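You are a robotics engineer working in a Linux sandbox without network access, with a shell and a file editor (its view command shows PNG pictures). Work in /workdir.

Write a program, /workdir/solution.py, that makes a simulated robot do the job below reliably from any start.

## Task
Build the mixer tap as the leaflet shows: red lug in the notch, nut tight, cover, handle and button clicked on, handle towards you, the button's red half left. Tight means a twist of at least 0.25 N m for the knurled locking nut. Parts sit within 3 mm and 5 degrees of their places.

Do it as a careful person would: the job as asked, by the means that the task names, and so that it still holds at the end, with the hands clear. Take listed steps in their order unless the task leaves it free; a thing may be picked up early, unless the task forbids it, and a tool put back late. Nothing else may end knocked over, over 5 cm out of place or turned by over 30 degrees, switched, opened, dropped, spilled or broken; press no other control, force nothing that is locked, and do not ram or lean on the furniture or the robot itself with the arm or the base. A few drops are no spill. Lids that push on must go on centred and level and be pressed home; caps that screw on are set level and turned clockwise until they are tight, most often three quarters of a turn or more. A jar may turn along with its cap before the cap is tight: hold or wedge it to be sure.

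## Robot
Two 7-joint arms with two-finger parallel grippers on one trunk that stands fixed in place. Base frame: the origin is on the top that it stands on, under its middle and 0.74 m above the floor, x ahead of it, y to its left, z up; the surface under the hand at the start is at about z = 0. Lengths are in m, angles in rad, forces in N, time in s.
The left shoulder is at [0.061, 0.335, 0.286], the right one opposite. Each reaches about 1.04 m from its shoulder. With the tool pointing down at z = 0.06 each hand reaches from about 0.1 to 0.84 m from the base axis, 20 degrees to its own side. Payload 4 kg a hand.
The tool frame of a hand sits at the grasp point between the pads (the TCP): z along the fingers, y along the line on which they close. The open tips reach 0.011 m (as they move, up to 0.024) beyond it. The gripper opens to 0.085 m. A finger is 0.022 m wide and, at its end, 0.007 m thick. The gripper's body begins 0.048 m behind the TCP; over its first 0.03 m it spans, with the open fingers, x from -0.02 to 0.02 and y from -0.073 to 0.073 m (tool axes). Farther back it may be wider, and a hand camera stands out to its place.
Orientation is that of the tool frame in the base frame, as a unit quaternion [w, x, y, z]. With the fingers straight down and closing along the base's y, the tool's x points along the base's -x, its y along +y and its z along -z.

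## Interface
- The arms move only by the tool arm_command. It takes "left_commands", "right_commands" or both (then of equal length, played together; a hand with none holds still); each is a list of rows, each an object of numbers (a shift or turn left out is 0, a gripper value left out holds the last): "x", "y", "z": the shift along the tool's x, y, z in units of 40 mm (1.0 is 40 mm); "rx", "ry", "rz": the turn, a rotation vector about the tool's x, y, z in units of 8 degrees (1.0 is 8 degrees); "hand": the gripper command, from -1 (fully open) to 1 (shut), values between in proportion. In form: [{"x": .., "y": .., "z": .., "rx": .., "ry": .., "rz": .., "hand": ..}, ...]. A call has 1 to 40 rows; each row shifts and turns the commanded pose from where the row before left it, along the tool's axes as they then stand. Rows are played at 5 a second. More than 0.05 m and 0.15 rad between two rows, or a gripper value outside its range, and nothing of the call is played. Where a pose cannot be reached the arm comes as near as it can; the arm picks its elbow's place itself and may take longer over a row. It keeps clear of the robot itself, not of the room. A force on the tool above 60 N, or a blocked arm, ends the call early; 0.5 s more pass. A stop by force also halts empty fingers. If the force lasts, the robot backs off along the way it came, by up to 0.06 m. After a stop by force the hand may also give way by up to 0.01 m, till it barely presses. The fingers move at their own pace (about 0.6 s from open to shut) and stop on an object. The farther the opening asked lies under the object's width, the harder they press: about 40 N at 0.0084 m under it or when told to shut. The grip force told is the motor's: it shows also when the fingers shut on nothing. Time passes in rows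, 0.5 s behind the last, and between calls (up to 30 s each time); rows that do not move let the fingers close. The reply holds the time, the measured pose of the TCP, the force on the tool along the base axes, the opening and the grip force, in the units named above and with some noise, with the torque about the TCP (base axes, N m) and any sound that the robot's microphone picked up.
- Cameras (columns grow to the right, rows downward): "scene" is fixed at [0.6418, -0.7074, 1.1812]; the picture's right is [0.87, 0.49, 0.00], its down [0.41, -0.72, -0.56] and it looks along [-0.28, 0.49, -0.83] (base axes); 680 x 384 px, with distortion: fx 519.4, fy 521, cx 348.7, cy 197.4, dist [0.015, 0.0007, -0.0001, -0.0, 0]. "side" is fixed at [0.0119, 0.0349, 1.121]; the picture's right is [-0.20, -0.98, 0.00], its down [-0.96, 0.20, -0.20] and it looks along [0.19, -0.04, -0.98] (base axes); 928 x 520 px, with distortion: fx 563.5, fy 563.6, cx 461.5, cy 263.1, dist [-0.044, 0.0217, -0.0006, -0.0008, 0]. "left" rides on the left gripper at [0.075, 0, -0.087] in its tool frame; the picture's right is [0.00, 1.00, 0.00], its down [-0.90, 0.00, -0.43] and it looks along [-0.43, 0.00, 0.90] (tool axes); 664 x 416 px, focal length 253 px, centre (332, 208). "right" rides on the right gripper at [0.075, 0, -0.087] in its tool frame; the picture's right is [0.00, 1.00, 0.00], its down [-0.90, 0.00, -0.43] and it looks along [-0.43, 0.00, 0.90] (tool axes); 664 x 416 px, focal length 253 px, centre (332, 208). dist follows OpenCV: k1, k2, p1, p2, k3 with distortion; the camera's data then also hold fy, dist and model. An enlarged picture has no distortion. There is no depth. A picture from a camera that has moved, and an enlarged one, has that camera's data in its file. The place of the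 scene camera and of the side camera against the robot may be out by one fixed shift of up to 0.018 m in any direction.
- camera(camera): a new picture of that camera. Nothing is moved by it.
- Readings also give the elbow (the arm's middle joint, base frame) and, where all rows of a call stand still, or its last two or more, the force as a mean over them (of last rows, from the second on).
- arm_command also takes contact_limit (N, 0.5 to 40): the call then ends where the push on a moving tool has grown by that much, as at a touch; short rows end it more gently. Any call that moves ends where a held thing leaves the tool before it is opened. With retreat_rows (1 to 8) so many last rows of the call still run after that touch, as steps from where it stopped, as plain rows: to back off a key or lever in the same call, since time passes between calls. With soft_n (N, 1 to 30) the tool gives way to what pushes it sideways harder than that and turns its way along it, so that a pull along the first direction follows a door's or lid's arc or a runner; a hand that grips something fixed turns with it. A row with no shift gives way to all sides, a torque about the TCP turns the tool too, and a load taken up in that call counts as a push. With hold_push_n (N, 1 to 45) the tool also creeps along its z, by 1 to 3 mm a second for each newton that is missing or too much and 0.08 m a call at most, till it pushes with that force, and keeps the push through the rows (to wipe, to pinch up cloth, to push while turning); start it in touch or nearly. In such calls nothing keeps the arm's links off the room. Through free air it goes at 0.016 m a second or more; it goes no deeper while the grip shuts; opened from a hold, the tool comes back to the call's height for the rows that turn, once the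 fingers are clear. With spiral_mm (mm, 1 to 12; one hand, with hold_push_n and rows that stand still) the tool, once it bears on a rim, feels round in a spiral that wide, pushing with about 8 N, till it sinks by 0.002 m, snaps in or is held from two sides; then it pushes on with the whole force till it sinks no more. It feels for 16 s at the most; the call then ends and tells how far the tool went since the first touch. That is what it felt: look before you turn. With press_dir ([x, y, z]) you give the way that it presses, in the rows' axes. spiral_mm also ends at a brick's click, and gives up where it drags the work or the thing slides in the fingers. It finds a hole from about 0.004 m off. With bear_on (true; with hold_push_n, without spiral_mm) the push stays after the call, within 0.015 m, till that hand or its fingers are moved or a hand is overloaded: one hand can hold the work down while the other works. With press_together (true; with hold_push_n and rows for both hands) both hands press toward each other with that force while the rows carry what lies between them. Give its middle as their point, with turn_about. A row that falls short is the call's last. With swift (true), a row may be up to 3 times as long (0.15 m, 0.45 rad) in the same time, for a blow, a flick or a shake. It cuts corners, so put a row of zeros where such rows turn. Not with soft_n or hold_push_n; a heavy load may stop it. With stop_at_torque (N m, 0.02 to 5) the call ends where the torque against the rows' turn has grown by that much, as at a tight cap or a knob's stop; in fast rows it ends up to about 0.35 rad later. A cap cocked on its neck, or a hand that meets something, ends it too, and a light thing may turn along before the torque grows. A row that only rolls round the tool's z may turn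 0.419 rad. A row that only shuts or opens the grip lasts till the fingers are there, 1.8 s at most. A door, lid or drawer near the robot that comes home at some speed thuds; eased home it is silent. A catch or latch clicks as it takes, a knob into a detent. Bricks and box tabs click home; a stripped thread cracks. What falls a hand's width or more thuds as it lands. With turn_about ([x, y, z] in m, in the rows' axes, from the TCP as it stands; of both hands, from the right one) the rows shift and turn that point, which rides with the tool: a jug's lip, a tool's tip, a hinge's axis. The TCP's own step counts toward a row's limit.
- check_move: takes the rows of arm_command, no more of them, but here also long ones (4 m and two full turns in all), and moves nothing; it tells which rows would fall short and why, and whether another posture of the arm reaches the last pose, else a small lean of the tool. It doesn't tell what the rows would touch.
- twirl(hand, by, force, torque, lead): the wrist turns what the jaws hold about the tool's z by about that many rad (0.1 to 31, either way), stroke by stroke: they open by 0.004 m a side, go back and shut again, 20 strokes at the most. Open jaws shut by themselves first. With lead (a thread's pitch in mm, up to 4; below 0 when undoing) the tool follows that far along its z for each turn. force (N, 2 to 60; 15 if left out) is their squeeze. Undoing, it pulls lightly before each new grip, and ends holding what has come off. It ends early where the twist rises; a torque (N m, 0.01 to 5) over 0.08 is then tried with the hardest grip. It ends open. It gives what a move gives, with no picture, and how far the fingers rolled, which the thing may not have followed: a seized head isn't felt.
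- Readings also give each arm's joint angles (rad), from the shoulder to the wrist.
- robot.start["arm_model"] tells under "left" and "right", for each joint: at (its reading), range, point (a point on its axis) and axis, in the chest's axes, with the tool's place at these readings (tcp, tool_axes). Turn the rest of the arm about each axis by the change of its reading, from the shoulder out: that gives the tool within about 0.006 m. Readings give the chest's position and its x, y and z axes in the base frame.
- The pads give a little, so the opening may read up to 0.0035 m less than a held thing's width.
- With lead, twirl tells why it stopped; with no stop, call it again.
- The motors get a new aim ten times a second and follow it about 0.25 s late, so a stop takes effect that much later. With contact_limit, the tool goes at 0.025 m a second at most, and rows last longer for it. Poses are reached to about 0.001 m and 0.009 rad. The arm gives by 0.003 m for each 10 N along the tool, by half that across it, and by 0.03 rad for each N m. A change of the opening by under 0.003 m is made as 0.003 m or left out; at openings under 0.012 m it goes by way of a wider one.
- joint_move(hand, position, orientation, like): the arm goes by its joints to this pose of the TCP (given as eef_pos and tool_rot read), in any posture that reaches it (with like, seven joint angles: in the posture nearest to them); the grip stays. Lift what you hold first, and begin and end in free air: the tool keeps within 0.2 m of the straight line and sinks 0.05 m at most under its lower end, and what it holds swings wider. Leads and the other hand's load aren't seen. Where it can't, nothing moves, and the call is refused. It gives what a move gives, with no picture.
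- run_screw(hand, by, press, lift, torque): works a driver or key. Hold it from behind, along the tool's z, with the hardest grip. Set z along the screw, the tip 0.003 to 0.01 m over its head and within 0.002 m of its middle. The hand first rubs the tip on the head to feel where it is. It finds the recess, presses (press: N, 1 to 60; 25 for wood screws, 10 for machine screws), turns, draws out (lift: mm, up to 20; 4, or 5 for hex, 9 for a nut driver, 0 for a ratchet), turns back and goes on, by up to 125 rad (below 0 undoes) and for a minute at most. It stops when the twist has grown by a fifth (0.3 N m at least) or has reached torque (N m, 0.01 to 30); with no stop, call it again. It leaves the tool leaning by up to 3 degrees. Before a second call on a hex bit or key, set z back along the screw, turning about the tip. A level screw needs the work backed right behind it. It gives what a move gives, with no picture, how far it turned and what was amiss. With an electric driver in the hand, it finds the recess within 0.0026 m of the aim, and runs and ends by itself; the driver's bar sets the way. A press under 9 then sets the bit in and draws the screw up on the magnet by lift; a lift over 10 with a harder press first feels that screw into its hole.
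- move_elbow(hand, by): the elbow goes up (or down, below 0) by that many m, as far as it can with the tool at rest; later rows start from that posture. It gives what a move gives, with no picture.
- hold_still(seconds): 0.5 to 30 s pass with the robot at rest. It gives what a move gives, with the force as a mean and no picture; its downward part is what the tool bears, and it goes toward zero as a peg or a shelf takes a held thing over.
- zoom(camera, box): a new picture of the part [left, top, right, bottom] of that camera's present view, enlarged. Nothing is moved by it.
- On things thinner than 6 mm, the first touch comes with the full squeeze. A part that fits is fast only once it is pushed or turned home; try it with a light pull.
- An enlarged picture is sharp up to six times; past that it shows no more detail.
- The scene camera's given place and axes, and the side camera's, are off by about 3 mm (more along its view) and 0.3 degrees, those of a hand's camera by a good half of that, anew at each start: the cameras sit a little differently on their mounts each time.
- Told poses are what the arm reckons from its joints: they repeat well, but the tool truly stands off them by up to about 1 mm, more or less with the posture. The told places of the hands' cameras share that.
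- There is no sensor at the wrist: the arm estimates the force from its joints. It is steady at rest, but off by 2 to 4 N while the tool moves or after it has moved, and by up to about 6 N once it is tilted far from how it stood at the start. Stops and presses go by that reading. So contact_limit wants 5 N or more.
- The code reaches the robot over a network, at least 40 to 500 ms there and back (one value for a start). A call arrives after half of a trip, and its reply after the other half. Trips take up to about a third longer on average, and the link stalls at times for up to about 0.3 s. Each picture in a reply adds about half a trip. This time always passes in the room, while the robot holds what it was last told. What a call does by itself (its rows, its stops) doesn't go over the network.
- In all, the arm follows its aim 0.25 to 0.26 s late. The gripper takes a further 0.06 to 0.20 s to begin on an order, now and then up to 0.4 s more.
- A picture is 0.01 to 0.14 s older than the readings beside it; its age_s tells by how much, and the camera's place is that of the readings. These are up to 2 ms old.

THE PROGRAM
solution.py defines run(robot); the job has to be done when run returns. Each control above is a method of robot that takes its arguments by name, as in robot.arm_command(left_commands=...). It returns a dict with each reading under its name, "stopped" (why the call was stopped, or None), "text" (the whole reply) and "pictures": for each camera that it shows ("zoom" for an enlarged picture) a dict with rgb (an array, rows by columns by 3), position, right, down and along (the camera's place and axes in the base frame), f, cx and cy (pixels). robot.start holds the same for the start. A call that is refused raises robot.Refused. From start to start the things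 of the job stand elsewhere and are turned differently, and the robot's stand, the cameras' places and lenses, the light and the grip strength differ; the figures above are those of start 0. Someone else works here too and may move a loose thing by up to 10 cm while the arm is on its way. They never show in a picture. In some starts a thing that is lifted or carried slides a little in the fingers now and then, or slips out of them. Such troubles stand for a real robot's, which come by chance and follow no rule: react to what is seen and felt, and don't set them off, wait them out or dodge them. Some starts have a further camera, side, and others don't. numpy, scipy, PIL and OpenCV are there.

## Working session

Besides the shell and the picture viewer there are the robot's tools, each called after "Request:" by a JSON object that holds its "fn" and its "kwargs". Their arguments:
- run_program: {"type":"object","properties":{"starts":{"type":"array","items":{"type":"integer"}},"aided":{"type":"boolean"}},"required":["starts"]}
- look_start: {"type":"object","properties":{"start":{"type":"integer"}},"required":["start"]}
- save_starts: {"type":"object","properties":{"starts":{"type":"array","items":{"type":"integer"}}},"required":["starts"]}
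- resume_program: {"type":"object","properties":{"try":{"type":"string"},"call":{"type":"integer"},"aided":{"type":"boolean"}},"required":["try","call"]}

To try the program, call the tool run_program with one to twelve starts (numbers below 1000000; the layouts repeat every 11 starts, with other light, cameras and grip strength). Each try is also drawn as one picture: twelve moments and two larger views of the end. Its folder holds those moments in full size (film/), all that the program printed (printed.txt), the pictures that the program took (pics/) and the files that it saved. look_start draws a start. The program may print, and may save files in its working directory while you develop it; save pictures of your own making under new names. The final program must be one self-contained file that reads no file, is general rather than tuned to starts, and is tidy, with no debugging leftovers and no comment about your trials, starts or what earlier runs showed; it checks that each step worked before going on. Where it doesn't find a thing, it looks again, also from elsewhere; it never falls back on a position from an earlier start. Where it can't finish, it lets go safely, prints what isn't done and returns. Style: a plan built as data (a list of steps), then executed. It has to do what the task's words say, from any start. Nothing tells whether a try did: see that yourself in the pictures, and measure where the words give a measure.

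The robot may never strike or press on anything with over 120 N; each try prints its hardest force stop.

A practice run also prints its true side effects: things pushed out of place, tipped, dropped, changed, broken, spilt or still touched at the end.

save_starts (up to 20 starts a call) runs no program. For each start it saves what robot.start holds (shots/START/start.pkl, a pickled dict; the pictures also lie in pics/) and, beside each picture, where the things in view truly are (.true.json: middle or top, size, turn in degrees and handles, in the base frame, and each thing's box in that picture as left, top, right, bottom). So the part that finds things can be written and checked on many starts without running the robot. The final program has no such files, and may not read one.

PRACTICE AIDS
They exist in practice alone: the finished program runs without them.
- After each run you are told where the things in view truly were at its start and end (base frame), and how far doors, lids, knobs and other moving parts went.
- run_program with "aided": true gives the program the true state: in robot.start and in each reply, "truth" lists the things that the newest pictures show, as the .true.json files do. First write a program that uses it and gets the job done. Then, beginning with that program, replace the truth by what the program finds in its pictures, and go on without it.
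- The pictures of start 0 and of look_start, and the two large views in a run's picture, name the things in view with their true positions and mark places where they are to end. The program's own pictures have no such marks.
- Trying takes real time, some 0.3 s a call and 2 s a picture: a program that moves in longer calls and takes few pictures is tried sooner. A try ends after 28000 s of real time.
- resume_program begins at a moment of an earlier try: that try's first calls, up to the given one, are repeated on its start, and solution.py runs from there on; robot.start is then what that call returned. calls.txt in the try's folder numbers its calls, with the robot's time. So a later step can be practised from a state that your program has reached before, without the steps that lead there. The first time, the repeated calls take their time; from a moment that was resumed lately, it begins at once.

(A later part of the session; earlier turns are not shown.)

Request:
{"fn": "run_program", "kwargs": {"starts": [76,85,86,87,88,89,90,91,92]}}

```text
start 76: the program ran to its end; ended at 769 s after 437 calls; force stops 0; side effects: none; picture: runs/064_start76/film.png
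truly, at the start (base frame, m): base gasket middle [0.255, 0.562, 0.016], turned -59.0 degrees; plinth ring middle [0.407, 0.288, 0.007], turned 74.0 degrees; slide ring middle [0.3, 0.489, 0.016], turned -59.0 degrees; swivel spout middle [0.195, 0.16, 0.036], turned 25.0 degrees; slide ring middle [0.345, 0.416, 0.016], turned -59.0 degrees; valve cartridge middle [0.074, 0.448, 0.036], turned -72.0 degrees; knurled locking nut middle [0.051, 0.224, 0.008], turned 114.0 degrees; dome cover middle [0.289, 0.01, 0.012], turned 171.0 degrees; tap handle middle [0.391, 0.168, 0.017], turned 129.0 degrees; hot and cold button middle [0.419, 0.073, 0.006], turned -150.0 degrees; prop block middle [0.225, -0.123, 0.017], turned -90.0 degrees; ring rest middle [0.3, 0.489, 0.007], turned -59.0 degrees; mixer tap leaflet middle [0.566, 0.233, 0.133], turned -91.0 degrees; tap carton middle [0.63, 0.67, 0.035], turned -86.0 degrees
truly, at the end (base frame, m): plinth ring middle [0.256, 0.2, 0.041], turned 107.0 degrees; slide ring middle [0.254, 0.201, 0.105], turned 120.0 degrees; swivel spout middle [0.177, 0.201, 0.086], turned -91.0 degrees; slide ring middle [0.255, 0.2, 0.049], turned -35.0 degrees; valve cartridge middle [0.253, 0.2, 0.116], turned -90.0 degrees; knurled locking nut middle [0.255, 0.2, 0.115], turned 79.0 degrees; dome cover middle [0.255, 0.2, 0.12], turned 142.0 degrees; tap handle middle [0.22, 0.201, 0.153], turned -91.0 degrees; hot and cold button middle [0.254, 0.2, 0.164], turned -90.0 degrees; mixer tap leaflet middle [0.566, 0.233, 0.133], turned -91.0 degrees; ring rest middle [0.297, 0.488, 0.007], turned -61.0 degrees; prop block middle [0.225, -0.123, 0.017], turned -90.0 degrees
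spout on: the part slipped out of the fingers
The tap is built.

start 85: the program ran to its end; ended at 702 s after 404 calls; force stops 0; side effects: none; picture: runs/064_start85/film.png
truly, at the start (base frame, m): base gasket middle [0.214, 0.234, 0.016], turned -91.0 degrees; plinth ring middle [0.412, 0.079, 0.007], turned 0.0 degrees; slide ring middle [0.213, 0.148, 0.016], turned -91.0 degrees; swivel spout middle [0.083, -0.157, 0.025], turned -178.0 degrees; slide ring middle [0.212, 0.062, 0.016], turned -91.0 degrees; valve cartridge middle [0.294, 0.062, 0.036], turned 72.0 degrees; knurled locking nut middle [0.147, -0.017, 0.008], turned 103.0 degrees; dome cover middle [0.278, -0.321, 0.012], turned -118.0 degrees; tap handle middle [0.345, -0.195, 0.017], turned -155.0 degrees; hot and cold button middle [0.417, -0.357, 0.006], turned -107.0 degrees; mixer tap leaflet middle [0.588, -0.047, 0.133], turned -82.0 degrees; ring rest middle [0.213, 0.148, 0.007], turned -91.0 degrees; tap carton middle [0.63, 0.37, 0.035], turned -86.0 degrees
truly, at the end (base frame, m): base gasket middle [0.255, -0.099, 0.032], turned -48.0 degrees; plinth ring middle [0.255, -0.1, 0.041], turned -44.0 degrees; slide ring middle [0.255, -0.101, 0.105], turned -57.0 degrees; swivel spout middle [0.177, -0.1, 0.086], turned -90.0 degrees; slide ring middle [0.255, -0.1, 0.049], turned -121.0 degrees; valve cartridge middle [0.253, -0.099, 0.116], turned -90.0 degrees; knurled locking nut middle [0.255, -0.1, 0.115], turned 55.0 degrees; dome cover middle [0.255, -0.1, 0.12], turned -147.0 degrees; tap handle middle [0.22, -0.1, 0.153], turned -89.0 degrees; hot and cold button middle [0.255, -0.099, 0.164], turned -90.0 degrees; ring rest middle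 [0.213, 0.148, 0.007], turned -91.0 degrees; mixer tap leaflet middle [0.588, -0.047, 0.133], turned -82.0 degrees; prop block middle [0.225, -0.423, 0.017], turned -90.0 degrees
The tap is built.

start 86: the program ran to its end; ended at 862 s after 370 calls; force stops 0; side effects: none; picture: runs/064_start86/film.png
truly, at the start (base frame, m): base gasket middle [0.17, 0.272, 0.016], turned -77.0 degrees; plinth ring middle [0.115, -0.091, 0.007], turned -124.0 degrees; slide ring middle [0.189, 0.188, 0.016], turned -77.0 degrees; swivel spout middle [0.222, -0.285, 0.025], turned 15.0 degrees; slide ring middle [0.208, 0.104, 0.016], turned -77.0 degrees; valve cartridge middle [0.107, 0.022, 0.036], turned -150.0 degrees; knurled locking nut middle [0.317, 0.183, 0.008], turned 71.0 degrees; dome cover middle [0.411, -0.333, 0.012], turned -119.0 degrees; tap handle middle [0.312, -0.291, 0.017], turned 2.0 degrees; hot and cold button middle [0.367, -0.241, 0.006], turned -15.0 degrees; mixer tap leaflet middle [0.503, -0.03, 0.133], turned -87.0 degrees; tap carton middle [0.63, 0.37, 0.035], turned -86.0 degrees; ring rest middle [0.189, 0.188, 0.007], turned -77.0 degrees
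truly, at the end (base frame, m): base gasket middle [0.255, -0.1, 0.032], turned -43.0 degrees; plinth ring middle [0.256, -0.1, 0.041], turned -74.0 degrees; slide ring middle [0.255, -0.1, 0.105], turned -58.0 degrees; swivel spout middle [0.177, -0.099, 0.086], turned -91.0 degrees; slide ring middle [0.255, -0.1, 0.05], turned -133.0 degrees; valve cartridge middle [0.253, -0.1, 0.116], turned -90.0 degrees; knurled locking nut middle [0.255, -0.1, 0.115], turned 40.0 degrees; dome cover middle [0.255, -0.1, 0.12], turned -119.0 degrees; tap handle middle [0.22, -0.1, 0.153], turned -90.0 degrees; hot and cold button middle [0.255, -0.1, 0.164], turned -90.0 degrees; mixer tap leaflet middle [0.503, -0.03, 0.133], turned -87.0 degrees; ring rest middle [0.192, 0.19, 0.007], turned -76.0 degrees; prop block middle [0.225, -0.423, 0.017], turned -90.0 degrees
The tap is built.

start 87: the program ran to its end; ended at 840 s after 452 calls; force stops 0; side effects: none; picture: runs/064_start87/film.png
truly, at the start (base frame, m): base gasket middle [0.255, 0.562, 0.016], turned -58.0 degrees; plinth ring middle [0.407, 0.288, 0.007], turned 74.0 degrees; slide ring middle [0.3, 0.489, 0.016], turned -58.0 degrees; swivel spout middle [0.195, 0.16, 0.036], turned 25.0 degrees; slide ring middle [0.344, 0.416, 0.016], turned -58.0 degrees; valve cartridge middle [0.073, 0.448, 0.036], turned -72.0 degrees; knurled locking nut middle [0.051, 0.224, 0.008], turned 114.0 degrees; dome cover middle [0.289, 0.01, 0.012], turned 171.0 degrees; tap handle middle [0.391, 0.168, 0.017], turned 129.0 degrees; hot and cold button middle [0.419, 0.073, 0.006], turned -150.0 degrees; ring rest middle [0.3, 0.489, 0.007], turned -58.0 degrees; prop block middle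 [0.225, -0.123, 0.017], turned -90.0 degrees; mixer tap leaflet middle [0.566, 0.234, 0.133], turned -91.0 degrees; tap carton middle [0.63, 0.67, 0.035], turned -86.0 degrees
truly, at the end (base frame, m): base gasket middle [0.256, 0.2, 0.032], turned 143.0 degrees; plinth ring middle [0.254, 0.2, 0.041], turned 89.0 degrees; slide ring middle [0.254, 0.2, 0.105], turned 149.0 degrees; swivel spout middle [0.177, 0.201, 0.086], turned -90.0 degrees; slide ring middle [0.254, 0.2, 0.049], turned -44.0 degrees; valve cartridge middle [0.253, 0.2, 0.116], turned -90.0 degrees; knurled locking nut middle [0.255, 0.2, 0.115], turned 126.0 degrees; dome cover middle [0.255, 0.2, 0.12], turned 142.0 degrees; tap handle middle [0.22, 0.2, 0.153], turned -90.0 degrees; hot and cold button middle [0.255, 0.2, 0.164], turned -90.0 degrees; mixer tap leaflet middle [0.566, 0.234, 0.133], turned -91.0 degrees; ring rest middle [0.301, 0.491, 0.007], turned -59.0 degrees; prop block middle [0.225, -0.123, 0.017], turned -90.0 degrees
spout on: the part slipped out of the fingers
The tap is built.

start 88: the program ran to its end; ended at 644 s after 394 calls; force stops 0; side effects: none; picture: runs/064_start88/film.png
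truly, at the start (base frame, m): base gasket middle [0.3, 0.277, 0.016], turned -103.0 degrees; plinth ring middle [0.454, 0.182, 0.007], turned -124.0 degrees; slide ring middle [0.281, 0.193, 0.016], turned -103.0 degrees; swivel spout middle [0.135, -0.094, 0.025], turned 175.0 degrees; slide ring middle [0.262, 0.109, 0.016], turned -103.0 degrees; valve cartridge middle [0.385, -0.094, 0.036], turned 128.0 degrees; knurled locking nut middle [0.179, 0.221, 0.008], turned -7.0 degrees; dome cover middle [0.334, -0.371, 0.012], turned 140.0 degrees; tap handle middle [0.205, -0.274, 0.017], turned 72.0 degrees; hot and cold button middle [0.342, -0.294, 0.006], turned -140.0 degrees; mixer tap leaflet middle [0.596, -0.152, 0.133], turned -97.0 degrees; ring rest middle [0.281, 0.193, 0.007], turned -103.0 degrees
truly, at the end (base frame, m): base gasket middle [0.255, -0.1, 0.032], turned -56.0 degrees; plinth ring middle [0.256, -0.1, 0.041], turned -155.0 degrees; slide ring middle [0.254, -0.1, 0.105], turned 179.0 degrees; swivel spout middle [0.177, -0.1, 0.086], turned -90.0 degrees; slide ring middle [0.255, -0.1, 0.05], turned -73.0 degrees; valve cartridge middle [0.254, -0.1, 0.116], turned -89.0 degrees; knurled locking nut middle [0.255, -0.1, 0.115], turned -84.0 degrees; dome cover middle [0.255, -0.1, 0.12], turned 155.0 degrees; tap handle middle [0.221, -0.101, 0.153], turned -89.0 degrees; hot and cold button middle [0.256, -0.1, 0.164], turned -90.0 degrees; prop block middle [0.225, -0.423, 0.017], turned -90.0 degrees; mixer tap leaflet middle [0.596, -0.152, 0.133], turned -97.0 degrees; ring rest middle [0.277, 0.191, 0.007], turned -101.0 degrees
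The tap is built.

start 89: the program ran to its end; ended at 933 s after 560 calls; force stops 0; side effects: none; picture: runs/064_start89/film.png
truly, at the start (base frame, m): base gasket middle [0.168, 0.331, 0.016], turned -85.0 degrees; plinth ring middle [0.076, 0.202, 0.007], turned -134.0 degrees; slide ring middle [0.175, 0.245, 0.016], turned -85.0 degrees; swivel spout middle [0.372, -0.063, 0.025], turned -178.0 degrees; slide ring middle [0.183, 0.16, 0.016], turned -85.0 degrees; valve cartridge middle [0.252, 0.268, 0.036], turned -156.0 degrees; knurled locking nut middle [0.305, 0.116, 0.008], turned -144.0 degrees; dome cover middle [0.296, -0.397, 0.012], turned -138.0 degrees; tap handle middle [0.18, -0.289, 0.017], turned 110.0 degrees; hot and cold button middle [0.416, -0.338, 0.006], turned -84.0 degrees; mixer tap leaflet middle [0.543, -0.056, 0.133], turned -98.0 degrees; tap carton middle [0.58, 0.42, 0.035], turned -86.0 degrees; ring rest middle [0.175, 0.245, 0.007], turned -85.0 degrees
truly, at the end (base frame, m): base gasket middle [0.205, -0.05, 0.032], turned 75.0 degrees; plinth ring middle [0.205, -0.05, 0.041], turned -73.0 degrees; slide ring middle [0.204, -0.049, 0.105], turned -88.0 degrees; swivel spout middle [0.127, -0.049, 0.086], turned -90.0 degrees; slide ring middle [0.205, -0.051, 0.049], turned -120.0 degrees; valve cartridge middle [0.204, -0.05, 0.116], turned -90.0 degrees; knurled locking nut middle [0.205, -0.05, 0.115], turned -135.0 degrees; dome cover middle [0.205, -0.05, 0.12], turned -62.0 degrees; tap handle middle [0.171, -0.051, 0.153], turned -89.0 degrees; hot and cold button middle [0.205, -0.05, 0.164], turned -90.0 degrees; ring rest middle [0.174, 0.246, 0.007], turned -86.0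 degrees; mixer tap leaflet middle [0.543, -0.056, 0.133], turned -98.0 degrees; prop block middle [0.175, -0.373, 0.017], turned -90.0 degrees
gasket on the body: the gasket isn't to be seen on the tap
gasket on the body: the fingers met something on their way to the gasket
gasket on the body: the gasket isn't in the fingers
The tap is built.

start 90: the program ran to its end; ended at 853 s after 402 calls; force stops 0; side effects: none; picture: runs/064_start90/film.png
truly, at the start (base frame, m): base gasket middle [0.238, 0.341, 0.016], turned -94.0 degrees; plinth ring middle [0.321, 0.293, 0.007], turned -143.0 degrees; slide ring middle [0.231, 0.255, 0.016], turned -94.0 degrees; swivel spout middle [0.105, -0.189, 0.025], turned -103.0 degrees; slide ring middle [0.225, 0.17, 0.016], turned -94.0 degrees; valve cartridge middle [0.136, -0.012, 0.036], turned -70.0 degrees; knurled locking nut middle [0.013, 0.151, 0.008], turned -5.0 degrees; dome cover middle [0.329, -0.289, 0.012], turned 167.0 degrees; tap handle middle [0.337, -0.177, 0.017], turned 97.0 degrees; hot and cold button middle [0.4, -0.307, 0.006], turned 163.0 degrees; mixer tap leaflet middle [0.518, 0.094, 0.133], turned -85.0 degrees; tap carton middle [0.63, 0.47, 0.035], turned -86.0 degrees; ring rest middle [0.231, 0.255, 0.007], turned -94.0 degrees
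truly, at the end (base frame, m): base gasket middle [0.255, 0.0, 0.032], turned -57.0 degrees; plinth ring middle [0.255, 0.0, 0.041], turned -110.0 degrees; slide ring middle [0.255, 0.0, 0.049], turned -71.0 degrees; swivel spout middle [0.177, 0.0, 0.086], turned -90.0 degrees; slide ring middle [0.254, 0.0, 0.105], turned 178.0 degrees; valve cartridge middle [0.254, 0.0, 0.116], turned -90.0 degrees; knurled locking nut middle [0.255, 0.0, 0.115], turned -83.0 degrees; dome cover middle [0.255, 0.0, 0.12], turned 136.0 degrees; tap handle middle [0.221, 0.001, 0.153], turned -91.0 degrees; hot and cold button middle [0.256, 0.0, 0.164], turned -90.0 degrees; mixer tap leaflet middle [0.518, 0.094, 0.133], turned -85.0 degrees; ring rest middle [0.231, 0.256, 0.007], turned -94.0 degrees; prop block middle [0.225, -0.323, 0.017], turned -90.0 degrees
The tap is built.

start 91: the program ran to its end; ended at 637 s after 389 calls; force stops 0; side effects: none; picture: runs/064_start91/film.png
truly, at the start (base frame, m): base gasket middle [0.138, 0.23, 0.016], turned -74.0 degrees; plinth ring middle [0.397, 0.176, 0.007], turned -11.0 degrees; slide ring middle [0.163, 0.148, 0.016], turned -74.0 degrees; swivel spout middle [0.17, -0.101, 0.036], turned 37.0 degrees; slide ring middle [0.187, 0.065, 0.016], turned -74.0 degrees; valve cartridge middle [0.366, -0.124, 0.036], turned 90.0 degrees; knurled locking nut middle [0.433, 0.277, 0.008], turned 148.0 degrees; dome cover middle [0.416, -0.37, 0.012], turned -163.0 degrees; tap handle middle [0.293, -0.286, 0.017], turned -90.0 degrees; hot and cold button middle [0.393, -0.281, 0.006], turned 3.0 degrees; mixer tap leaflet middle [0.572, -0.181, 0.133], turned -91.0 degrees; tap carton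 middle [0.63, 0.37, 0.035], turned -86.0 degrees
truly, at the end (base frame, m): base gasket middle [0.255, -0.1, 0.032], turned -43.0 degrees; plinth ring middle [0.255, -0.1, 0.041], turned -52.0 degrees; slide ring middle [0.255, -0.1, 0.105], turned -135.0 degrees; swivel spout middle [0.177, -0.099, 0.086], turned -90.0 degrees; slide ring middle [0.255, -0.1, 0.049], turned -106.0 degrees; valve cartridge middle [0.253, -0.1, 0.116], turned -90.0 degrees; knurled locking nut middle [0.255, -0.1, 0.115], turned 65.0 degrees; dome cover middle [0.255, -0.1, 0.12], turned -163.0 degrees; tap handle middle [0.22, -0.1, 0.153], turned -90.0 degrees; hot and cold button middle [0.254, -0.1, 0.164], turned -90.0 degrees; mixer tap leaflet middle [0.572, -0.181, 0.133], turned -91.0 degrees; ring rest middle [0.161, 0.148, 0.007], turned -73.0 degrees; prop block middle [0.225, -0.423, 0.017], turned -90.0 degrees
The tap is built.

start 92: the program ran to its end; ended at 792 s after 435 calls; force stops 0; side effects: none; picture: runs/064_start92/film.png
truly, at the start (base frame, m): base gasket middle [0.201, 0.278, 0.016], turned -93.0 degrees; plinth ring middle [-0.029, 0.094, 0.007], turned -91.0 degrees; slide ring middle [0.195, 0.192, 0.016], turned -93.0 degrees; swivel spout middle [0.263, -0.058, 0.037], turned -156.0 degrees; slide ring middle [0.19, 0.106, 0.016], turned -93.0 degrees; valve cartridge middle [0.248, 0.391, 0.036], turned 154.0 degrees; knurled locking nut middle [0.403, 0.224, 0.008], turned 101.0 degrees; dome cover middle [0.354, -0.421, 0.012], turned 2.0 degrees; tap handle middle [0.21, -0.241, 0.017], turned 87.0 degrees; hot and cold button middle [0.285, -0.325, 0.006], turned -10.0 degrees; mixer tap leaflet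 middle [0.51, -0.047, 0.133], turned -86.0 degrees; tap carton middle [0.58, 0.42, 0.035], turned -86.0 degrees; ring rest middle [0.195, 0.192, 0.007], turned -93.0 degrees
truly, at the end (base frame, m): base gasket middle [0.205, -0.049, 0.032], turned -14.0 degrees; plinth ring middle [0.205, -0.05, 0.041], turned 171.0 degrees; slide ring middle [0.206, -0.05, 0.05], turned -60.0 degrees; swivel spout middle [0.127, -0.051, 0.086], turned -89.0 degrees; slide ring middle [0.205, -0.05, 0.105], turned -75.0 degrees; valve cartridge middle [0.204, -0.049, 0.116], turned -91.0 degrees; knurled locking nut middle [0.205, -0.05, 0.115], turned -10.0 degrees; dome cover middle [0.205, -0.05, 0.12], turned 47.0 degrees; tap handle middle [0.171, -0.05, 0.153], turned -89.0 degrees; hot and cold button middle [0.205, -0.049, 0.164], turned -90.0 degrees; mixer tap leaflet middle [0.51, -0.047, 0.133], turned -86.0 degrees; prop block middle [0.175, -0.373, 0.017], turned -90.0 degrees; ring rest middle [0.196, 0.191, 0.007], turned -93.0 degrees
The tap is built.
```

```bash
cd /workdir; sed -n '/=== 3/,/=== 4/p' runs/064_start76/log.txt | grep -vE "^   #" | cut -c1-170; echo ------; sed -n '/=== 3/,/=== 4/p' runs/064_start89/log.txt | cut -c1-190 | head -150
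```

```text
=== 3 gasket on the body (call 79, t 111, real 122)
  take left cost 2.08 yaw 138 lean 24 swivel 0.00
    f011_lying_gasket q 0.00 xyz [264.58 551.68  -0.14] head -57.0 z [ 0. -0.] | d [ 11.9 -11.7  -0.1] 0.0deg
    f012_lying_gasket q 0.83 xyz [254.89 563.    14.07] head -57.0 z [-0.  0.] | d [ 2.2 -0.4  0.1] 0.0deg
    f013_still_gasket q 0.67 d [ 0.  -0.4 -0. ]
  carried, tcp z 0.202 yaw -15 lean 24
    f014_gripped_gasket q 0.72 xyz [258.48 200.47 135.27] head 150.6 z [0.5 0.2] | d [ 3.9 -0.3  0.7] 0.8deg
    f015_gripped_gasket q 0.73 xyz [254.87 200.64 122.83] head 150.3 z [-0.1  0. ] | d [-0.4 -0.  -0.1] 0.2deg
  lower to 115.0 -> 117.7
    f016_seated_gasket q 0.83 xyz [255.16 201.57  30.69] head 179.8 z [-0.1  0.1] | d [0.4 0.6 0.2] 0.4deg
  inspect gasket 0.2 mm 0.0 deg
=== 4 plinth ring on the gasket (call 105, t 149, real 147)
------
=== 3 gasket on the body (call 69, t 84, real 109)
   #70 t86 r arm_c2  p[204.  -49.1 290.2] F[-1.   2.2 -2.5] w85.3 
   #71 t88 l joint0  p[-24.9 182.7 370.1] F[ 3.6 -0.7  1.2] w85.3 
   #73 t94 r joint0  p[199.6 310.6 289.2] F[ 0.4  0.3 -0.6] w85.3 
    CHECK right hand would fall short: row 4 (row 4: the arm would meet the other arm; short by 0.069 m and 0.0 rad; another posture of the arm reaches the last pose)
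   #76 t96 r joint0  p[192.2 301.9 290.6] F[ 0.8 -0.5  0.7] w85.3 
    CHECK right hand would fall short: row 4 (row 4: the arm would meet the other arm; short by 0.098 m and 0.0 rad; no clear posture reaches the last pose from here; it does with the tool t
   #79 t98 r joint0  p[202.1 303.3 290.3] F[-0.3 -0.2 -0.7] w85.3 
    CHECK right hand would fall short: row 4 (row 4: the arm would meet the other arm; short by 0.022 m and 0.0 rad; another posture of the arm reaches the last pose)
   #82 t100 r joint0  p[193.6 294.2 290. ] F[ 1.2 -0.6 -0.1] w85.3 
    CHECK right hand would fall short: row 4 (row 4: the arm would meet the other arm; short by 0.086 m and 0.0 rad; no clear posture reaches the last pose from here; it does with the tool t
   #87 t109 r joint0  p[178.1 275.8 290.2] F[-0.4  0.6 -2.5] w85.3 
    CHECK right hand would fall short: row 3, 4 (row 3: the arm would meet the robot's body; short by 0.047 m and 0.0 rad; another posture of the arm reaches the last pose)
   #90 t110 r joint0  p[180.8 282.5 290.4] F[-0.5 -1.3 -1.9] w85.3 
    CHECK right hand would fall short: row 3, 4 (row 3: the arm would meet the robot's body; short by 0.058 m and 0.0 rad; another posture of the arm reaches the last pose)
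   #92 t113 r joint0  p[ 289.8 -137.3  370.1] F[-0.8  0.7 -0.8] w85.3 
   #94 t121 l joint0  p[198.  384.9 289.9] F[1.5 1.1 2.1] w85.3 
  take left cost 8.64 yaw 81 lean 45 swivel 0.00
   #96 t122 l arm_c1 [0.61] p[198.1 384.9 289.9] F[1.6 1.2 2.1] w16.8 
   #97 t124 l arm_c6  p[198.1 384.9  88.4] F[1.3 0.7 1.9] w16.8 
    f011_lying_gasket q 0.00 xyz [158.08 302.7   -0.32] head -84.0 z [ 0. -0.] | d [ -6.8 -29.   -0.3] 0.0deg
    f012_lying_gasket q 0.74 xyz [167.84 329.51  14.62] head 96.0 z [0. 0.] | d [ 2.9 -2.2  0.6] 180.0deg
   #99 t126 l arm_c4  p[193.7 339.4  45.6] F[1.  2.3 0.9] w16.8 
   #100 t126 l arm_c1  p[194.  339.9  45.4] F[1.  2.3 1.2] w16.8 
    f013_still_gasket q 0.70 d [-0.1  0.1 -0.1]
   #102 t128 l arm_c6 {'contact_limit': 6} p[193.7 335.4  39. ] F[0.4 2.7 3.3] w16.8 stopped in row 6 (left hand): TOUCH
   #103 t130 l arm_c1 [1.0] p[193.7 335.4  39.1] F[0.7 0.9 5.2] w6.4 
   #104 t131 l arm_c5  p[193.8 335.8  73.1] F[ 2.1  1.9 -0.8] w6.4 
   #106 t135 l arm_c18  p[226.6 -67.6 199.9] F[ 2.3  4.  -0.2] w6.1 
  carried, tcp z 0.199 yaw 30 lean 45
   #107 t136 l arm_c2  p[227.3 -66.4 160.6] F[0.7 2.  1. ] w6.1 
    f014_gripped_gasket q 0.55 xyz [206.77 -49.83 134.59] head -133.1 z [-0.6  1.5] | d [ 0.5  0.4 -1.5] 2.1deg
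   #109 t138 l arm_c1  p[225.9 -67.7 149.8] F[1.2 0.9 1.5] w6.1 
   #110 t139 l arm_c1  p[227.  -68.5 150.1] F[1.7 1.8 0.5] w6.1 
   #111 t140 l arm_c1  p[225.  -69.2 148.7] F[1.6 2.7 0.1] w6.1 
   #112 t142 l arm_c8 {'contact_limit': 6} p[226.7 -68.1 142.9] F[0.8 1.8 2.7] w6.1 
  lower to 115.0 -> 117.0
   #113 t142 l arm_c1  p[228.1 -67.5 144.9] F[1.5 3.4 0.4] w6.1 
   #114 t143 l arm_c1 [0.61] p[227.4 -67.1 144.8] F[ 2.7  2.5 -0.3] w16.8 
   #115 t144 l arm_c1  p[227.7 -67.1 169.1] F[ 1.2  3.  -0.5] w16.8 
   #116 t145 l arm_c1 [-1.0] p[227.8 -67.5 169. ] F[ 0.8  2.5 -0.2] w84.7 
    f015_seated_gasket q 0.40 xyz [205.83 -51.66 107.04] head 179.8 z [6.5 4.8] | d [ 0.3 -0.6 76.4] 8.1deg
  inspect gasket 76.4 mm 0.0 deg
   #118 t148 l arm_c5  p[227.5 -67.4 291.1] F[2.3 3.2 0. ] w84.7 
   #119 t150 r joint0  p[ 219.9 -272.   370. ] F[-2.3  1.7  0.2] w85.3 
   #121 t153 l joint0  p[205.3 -51.4 289.9] F[ 1.4  0.9 -0.8] w84.7 
  take left cost 0.05 yaw 0 lean 0 swivel 0.00
   #123 t154 l arm_c1 [-0.06] p[205.3 -51.5 289.9] F[ 1.4  0.8 -0.7] w44.7 
   #124 t155 l arm_c4  p[205.2 -51.2 162.4] F[1.4 0.6 1. ] w44.7 
   #125 t156 l arm_c1  p[205.5 -51.2 142.3] F[0.  1.4 1.6] w44.7 
   #126 t165 l arm_c40 {'contact_limit': 15} p[205.5 -50.3  98.8] F[1.8 2.9 3.3] w45.2 stopped in row 40 (left hand): TOUCH
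   #127 t166 l arm_c3  p[205.3 -50.3 168.1] F[ 0.9 -0.4  0.3] w44.7 
   #128 t167 l arm_c1 [-1.0] p[205.6 -50.3 168. ] F[ 0.9 -0.4  0.4] w84.7 
    f016_seated_gasket q 0.18 xyz [204.72 -50.98 100.25] head 180.0 z [-7.2 -0.3] | d [-0.8  0.1 69.6] 7.2deg
   #130 t169 l arm_c5  p[205.5 -49.4 290.1] F[ 1.6  0.3 -0.2] w84.7 
   #132 t173 l joint0  p[205.1 -51.2 289.6] F[0.9 0.4 0. ] w84.7 
  take left cost 0.06 yaw 60 lean 0 swivel 0.00
   #134 t174 l arm_c1 [-1.0] p[205.1 -51.2 289.7] F[ 0.9  0.4 -0.2] w84.7 
   #135 t175 l arm_c3  p[205.9 -50.5 199.5] F[1.2 0.7 1. ] w84.7 
   #136 t176 l arm_c1  p[206.  -50.7 179.7] F[0.7 0.2 1. ] w84.7 
    f017_seated_gasket q 0.10 xyz [206.57 -50.93 112.87] head -179.9 z [5.6 5.3] | d [ 1.   0.1 82.3] 7.7deg
   #138 t178 l arm_c5  p[205.2 -50.4 290.9] F[1.5 0.4 0.2] w84.7 
   #140 t182 l joint0  p[205.5 -50.8 290.1] F[0.5 0.5 1.2] w84.7 
  take left cost 0.06 yaw 0 lean 0 swivel 0.00
   #142 t183 l arm_c1 [-1.0] p[205.4 -50.9 290. ] F[0.6 0.6 1.1] w84.7 
   #143 t184 l arm_c3  p[205.9 -51.  199.5] F[ 0.8 -0.5  0.7] w84.7 
   #144 t185 l arm_c1  p[205.3 -51.  179.4] F[1.  0.6 0.9] w84.7 
    f018_seated_gasket q 0.17 xyz [204.74 -52.55 107.64] head -178.5 z [-22.1   5.5] | d [-0.8 -1.5 77. ] 23.4deg
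!! gasket on the body: the gasket isn't to be seen on the tap
   #146 t187 l arm_c5  p[205.1 -50.8 290.2] F[-0.3 -0.9 -0.4] w84.7 
   #148 t188 l joint0  p[205.5 -50.2 360.2] F[1.  1.2 0.1] w84.7 
  take left cost 0.03 yaw -14 lean 0 swivel 0.00
  odd spots [[325.0, 37.0], [259.0, -14.0]]
   #158 t210 l joint0  p[325.2  37.  289.8] F[1.  0.7 2.2] w84.7 
  take left cost -1.57 yaw 95 lean 0 swivel 0.00
   #160 t212 l arm_c6  p[325.5  37.3  99.6] F[ 1.7 -0.3  1.6] w84.7 
   #162 t215 l arm_c13  p[325.7  36.9  99.5] F[0.4 0.2 1.4] w84.7 
   #164 t219 l arm_c13  p[325.3  37.3 100.3] F[ 0.1  1.  -0.2] w84.7 
    f019_tumbled_gasket q 0.74 spot [325.  37.   0.] xyz [333.  34.  28.] tilt 90 19s
  supported True
    f020_lying_gasket q 0.06 xyz [331.86  36.81   0.01] head -65.5 z [0. 0.] | d [-1.   3.1  0. ] 0.0deg
    f021_lying_gasket q 0.01 xyz [333.81  30.92  -0.01] head -65.5 z [ 0. -0.] | d [ 0.9 -2.8 -0. ] 0.0deg
    f022_lying_gasket q 0.05 xyz [330.69  29.94   0.02] head -65.4 z [-0.  0.] | d [-2.2 -3.8  0. ] 0.0deg
    f023_lying_gasket q 0.00 xyz [334.41  35.91  14.02] head 39.6 z [0. 0.] | d [1.5 2.2 0. ] 105.0deg
    f024_lying_gasket q 0.00 xyz [335.76  29.91  14.02] head 162.6 z [-0.  0.] | d [ 2.9 -3.8  0. ] 132.0deg
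    f025_lying_gasket q 0.00 xyz [333.02  36.16  13.96] head -47.4 z [ 0. -0.] | d [ 0.1  2.5 -0. ] 18.0deg
  examine 0.74 askew
   #166 t238 l arm_c8  p[325.2  37.3 289.6] F[1.8 0.2 0.1] w84.7 
   #167 t241 r joint0  p[ 190.2 -439.7  370.3] F[-0.7 -0.9  0.7] w85.3 
   #169 t251 l joint0  p[291.1 -24.6 290. ] F[ 0.9 -0.6  1.7] w84.7 
  take left cost 5.01 yaw -105 lean 45 swivel 0.45
   #171 t252 l arm_c1 [0.61] p[291.1 -24.6 290. ] F[ 0.9 -0.6  1.7] w16.8 
   #172 t254 l arm_c6  p[291.6 -24.9  93.7] F[ 0.1 -1.   1. ] w16.8 
   #173 t255 l arm_c2  p[298.2  -8.2  79.1] F[ 2.4 -4.2  7.6] w16.8 
   #174 t255 l arm_c1  p[298.5  -7.9  79.1] F[ 5.2 -3.2 11.2] w16.8 
   #175 t256 l arm_c1  p[298.5  -8.   78.9] F[ 7.5 -3.7 13.9] w17.1 
   #176 t257 l arm_c11 {'contact_limit': 6} p[298.7  -6.9  77.7] F[ 1.4 -1.8  0.6] w16.8 stopped in row 3 (left hand): TOUCH
   #177 t259 l arm_c25 {'contact_limit': 6} p[299.5  -3.9  74.3] F[ 0.8 -0.7  0.9] w16.8 stopped in row 4 (left hand): TOUCH
   #178 t260 l arm_c2  p[291.5 -31.4 103. ] F[ 1.  -0.5  0.2] w16.8 
!! gasket on the body: the fingers met something on their way to the gasket
   #179 t262 l arm_c8  p[291.5 -30.9 290.3] F[ 0.9 -1.1  0.5] w16.8 
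   #181 t268 l joint0  p[333.   33.5 360.4] F[ 0.7  0.4 -0.2] w16.8 
  take left cost 0.10 yaw 6 lean 0 swivel 0.00
   #183 t269 l arm_c1 [-1.0] p[332.9  33.5 360.3] F[ 0.8  0.5 -0.2] w85.3 
  odd spots [[331.0, 29.0], [254.0, 12.0]]
   #192 t289 l joint0  p[330.7  29.5 290.4] F[1.7 0.3 1.5] w85.3 
  take left cost -1.55 yaw 95 lean 0 swivel 0.00
   #194 t291 l arm_c6  p[331.5  29.2  99.6] F[0.6 0.1 1.4] w85.3 
   #196 t294 l arm_c13  p[331.2  29.  100. ] F[ 0.1 -0.2  0.3] w85.3 
   #198 t297 l arm_c13  p[330.8  28.9 100.1] F[0.8 0.6 0.5] w85.3 
    f026_tumbled_gasket q 0.74 spot [331.  29.   0.] xyz [333.  34.  28.] tilt 90 33s
  supported True
    f027_lying_gasket q 0.04 xyz [336.91  36.01  -0.01] head -15.8 z [-0.  0.] | d [ 4.   2.4 -0. ] 0.0deg
    f028_lying_gasket q 0.01 xyz [332.93  31.58   0.01] head -15.8 z [0. 0.] | d [ 0. -2.  0.] 0.0deg
    f029_lying_gasket q 0.05 xyz [332.19  30.76  -0.01] head -15.8 z [0. 0.] | d [-0.7 -2.8 -0. ] 0.0deg
    f030_lying_gasket q 0.00 xyz [335.14  37.06  14.  ] head 107.2 z [0. 0.] | d [ 2.2  3.5 -0. ] 123.0deg
    f031_lying_gasket q 0.00 xyz [335.74  30.13  13.99] head 167.2 z [-0.  0.] | d [ 2.8 -3.5 -0. ] 177.0deg
    f032_lying_gasket q 0.00 xyz [332.28  30.19  14.06] head -51.8 z [-0.  0.] | d [-0.6 -3.4  0.1] 36.0deg
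  examine 0.64 askew
   #200 t318 l arm_c8  p[330.8  29.6 289.4] F[1.3 1.1 0. ] w85.3 
   #201 t322 l joint0  p[ 30.6 162.3 369.6] F[ 1.3 -0.3 -0.9] w85.3 
   #203 t325 r joint0  p[320.4 -32.5 289.9] F[ 0.4 -0.5 -2.9] w85.3 
  take right cost 7.58 yaw -129 lean 50 swivel -0.90
   #205 t327 r arm_c1 [0.61] p[320.2 -32.2 289.8] F[ 0.5 -0.6 -2.8] w16.8 
   #206 t329 r arm_c6  p[319.7 -33.   98.3] F[ 0.7  0.1 -1.9] w16.8 
   #207 t330 r arm_c2  p[317.5 -13.9  81.9] F[ 0.2 -0.4 -1.4] w16.8 
   #208 t333 r arm_c11 {'contact_limit': 6} p[313.6  20.4  56.3] F[-0.1 -0.5 -1.7] w16.8 
   #209 t334 r arm_c4 {'contact_limit': 6} p[313.4  20.5  50. ] F[ 0.1  0.9 -1.4] w16.8 
   #210 t335 r arm_c1  p[312.9  20.6  53. ] F[ 0.   0.8 -2.8] w16.8 
   #211 t336 r arm_c1 [1.0] p[313.   20.6  53. ] F[ 0.1  0.7 -2.8] w0.0 
!! gasket on the body: the gasket isn't in the fingers
   #212 t337 r arm_c1 [0.61] p[313.   20.6  52.9] F[ 0.   0.7 -2.7] w16.8 
   #214 t340 l joint0  p[333.4  33.6 359.7] F[ 0.1 -0.9  0.4] w85.3 
  take left cost 0.05 yaw 6 lean 0 swivel 0.00
  odd spots [[343.0, 64.0], [248.0, 18.0]]
   #223 t356 r arm_c10  p[314.7  16.7 287.2] F[  2.5  -7.1 -12. ] w16.8 
    REFUSED joint_move it found no way there; nothing moved
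    REFUSED joint_move it found no way there; nothing moved
    REFUSED joint_move it found no way there; nothing moved
    REFUSED joint_move it found no way there; nothing moved
    REFUSED joint_move it found no way there; nothing moved
    REFUSED joint_move it found no way there; nothing moved
   #230 t360 r joint0  p[ 230.  -330.6  370.4] F[-0.5 -0.1 -0.2] w16.8 
   #232 t366 l joint0  p[339.8  63.6 290.2] F[0.7 0.5 0.8] w85.3 
  take left cost -1.60 yaw 110 lean 0 swivel 0.00
   #234 t368 l arm_c6  p[339.4  63.6  99.1] F[ 1.7 -0.1  2.4] w85.3 
   #236 t371 l arm_c13  p[339.5  63.6  99.6] F[1.4 0.1 1.2] w85.3 
   #238 t374 l arm_c13  p[339.2  63.3  99.5] F[ 1.8 -0.1 -0.3] w85.3 
    f033_tumbled_gasket q 0.84 spot [340.  63.  -0.] xyz [339.  63.   0.] tilt 0 17s
  supported True
```

View /workdir/runs/064_start76/film.png

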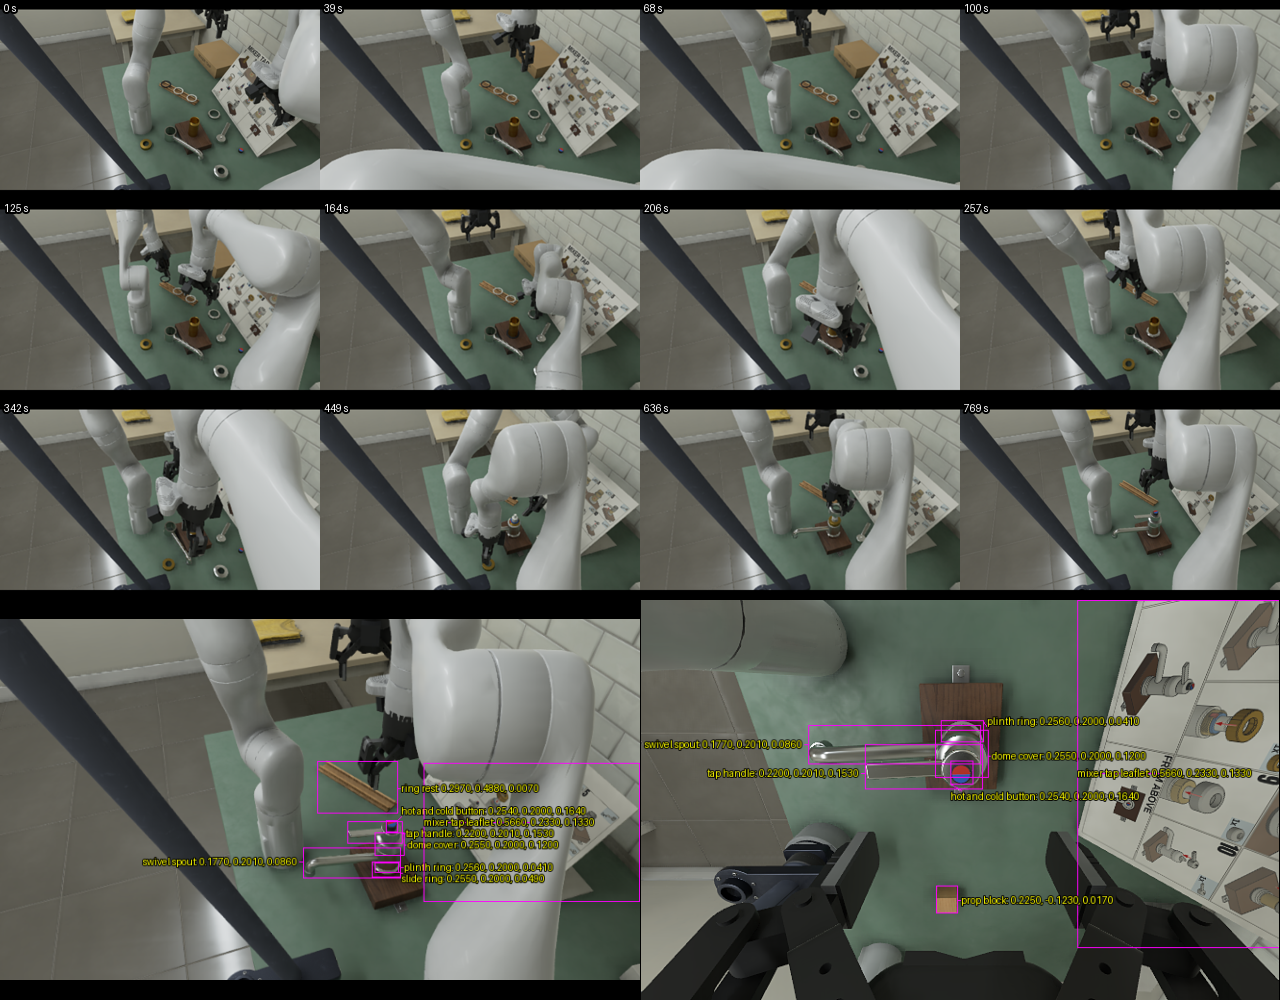

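```bash
cd /workdir; for r in 063_start78 058_start67 057_start56; do [ -d runs/$r ] && { echo $r; sed -n '/=== 3/,/=== 4/p' runs/$r/log.txt | grep -E "take|CHECK|lower|inspect|!!" | cut -c1-150; }; done; grep -h -A400 "=== 3" runs/06[34]_start*/log.txt | grep -E "lower to 115.0" ; for r in runs/06[34]_start*; do echo $r $(sed -n '/=== 3/,/=== 4/p' $r/log.txt | grep -E "carried|inspect" | cut -c1-60 | tr '\n' ' '); done
```

```text
063_start78
  take right cost 2.25 yaw 111 lean 24 swivel -0.00
  lower to 115.0 -> 117.7
  inspect gasket 42.0 mm 0.0 deg
  take right cost 0.19 yaw 180 lean 0 swivel -0.00
  inspect gasket -0.2 mm 0.0 deg
058_start67
  take right cost 0.73 yaw -120 lean 8 swivel -0.00
  lower to 109.0 -> 108.4
  lower to 68.4 -> 67.2
  inspect plinth ring 0.3 mm 0.0 deg
=== 4 lower slide ring on (call 123, t 201, real 196)
  lower to 115.0 -> 116.9
  lower to 115.0 -> 117.7
  lower to 115.0 -> 116.9
  lower to 115.0 -> 117.8
  lower to 115.0 -> 117.5
  lower to 115.0 -> 116.7
  lower to 115.0 -> 117.8
  lower to 115.0 -> 117.6
  lower to 115.0 -> 117.7
  lower to 115.0 -> 117.7
  lower to 115.0 -> 118.3
  lower to 115.0 -> 118.0
  lower to 115.0 -> 117.0
  lower to 115.0 -> 117.0
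  lower to 115.0 -> 117.1
  lower to 115.0 -> 117.7
  lower to 115.0 -> 116.1
  lower to 115.0 -> 117.0
runs/063_start76
runs/063_start77 carried, tcp z 0.161 yaw 150 lean 24 inspect gasket -0.3 mm 0.0 deg
runs/063_start78 carried, tcp z 0.161 yaw 150 lean 24 inspect gasket 42.0 mm 0.0 deg inspect gasket -0.2 mm 0.0 deg
runs/063_start79 carried, tcp z 0.161 yaw 120 lean 24 inspect gasket -0.7 mm 0.0 deg
runs/063_start80 carried, tcp z 0.163 yaw 135 lean 24 inspect gasket 0.2 mm 0.0 deg
runs/063_start81 carried, tcp z 0.201 yaw 150 lean 24 inspect gasket -0.2 mm 0.0 deg
runs/063_start82 carried, tcp z 0.162 yaw 120 lean 24 inspect gasket 41.5 mm 0.0 deg
runs/063_start83 carried, tcp z 0.202 yaw 165 lean 24 inspect gasket -0.3 mm 0.0 deg
runs/063_start84 carried, tcp z 0.162 yaw -0 lean 24 inspect gasket -0.3 mm 0.0 deg
runs/064_start76 carried, tcp z 0.202 yaw -15 lean 24 inspect gasket 0.2 mm 0.0 deg
runs/064_start85 carried, tcp z 0.202 yaw 135 lean 24 inspect gasket -0.2 mm 0.0 deg
runs/064_start86 carried, tcp z 0.201 yaw 135 lean 24 inspect gasket 0.2 mm 0.0 deg
runs/064_start87 carried, tcp z 0.202 yaw -15 lean 24 inspect gasket 0.2 mm 0.0 deg
runs/064_start88 carried, tcp z 0.162 yaw 135 lean 24 inspect gasket -0.3 mm 0.0 deg
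runs/064_start89 carried, tcp z 0.199 yaw 30 lean 45 inspect gasket 76.4 mm 0.0 deg carried, tcp z 0.202 yaw -45 lean 24 inspect gasket -1.0 mm 0.0 deg
runs/064_start90 carried, tcp z 0.162 yaw 120 lean 24 inspect gasket 42.7 mm 0.0 deg inspect gasket 9.2 mm 0.0 deg
runs/064_start91 carried, tcp z 0.161 yaw 135 lean 24 inspect gasket 79.5 mm 0.0 deg inspect gasket 29.3 mm 0.0 deg
runs/064_start92 carried, tcp z 0.202 yaw 165 lean 24 inspect gasket 0.6 mm 0.0 deg
```

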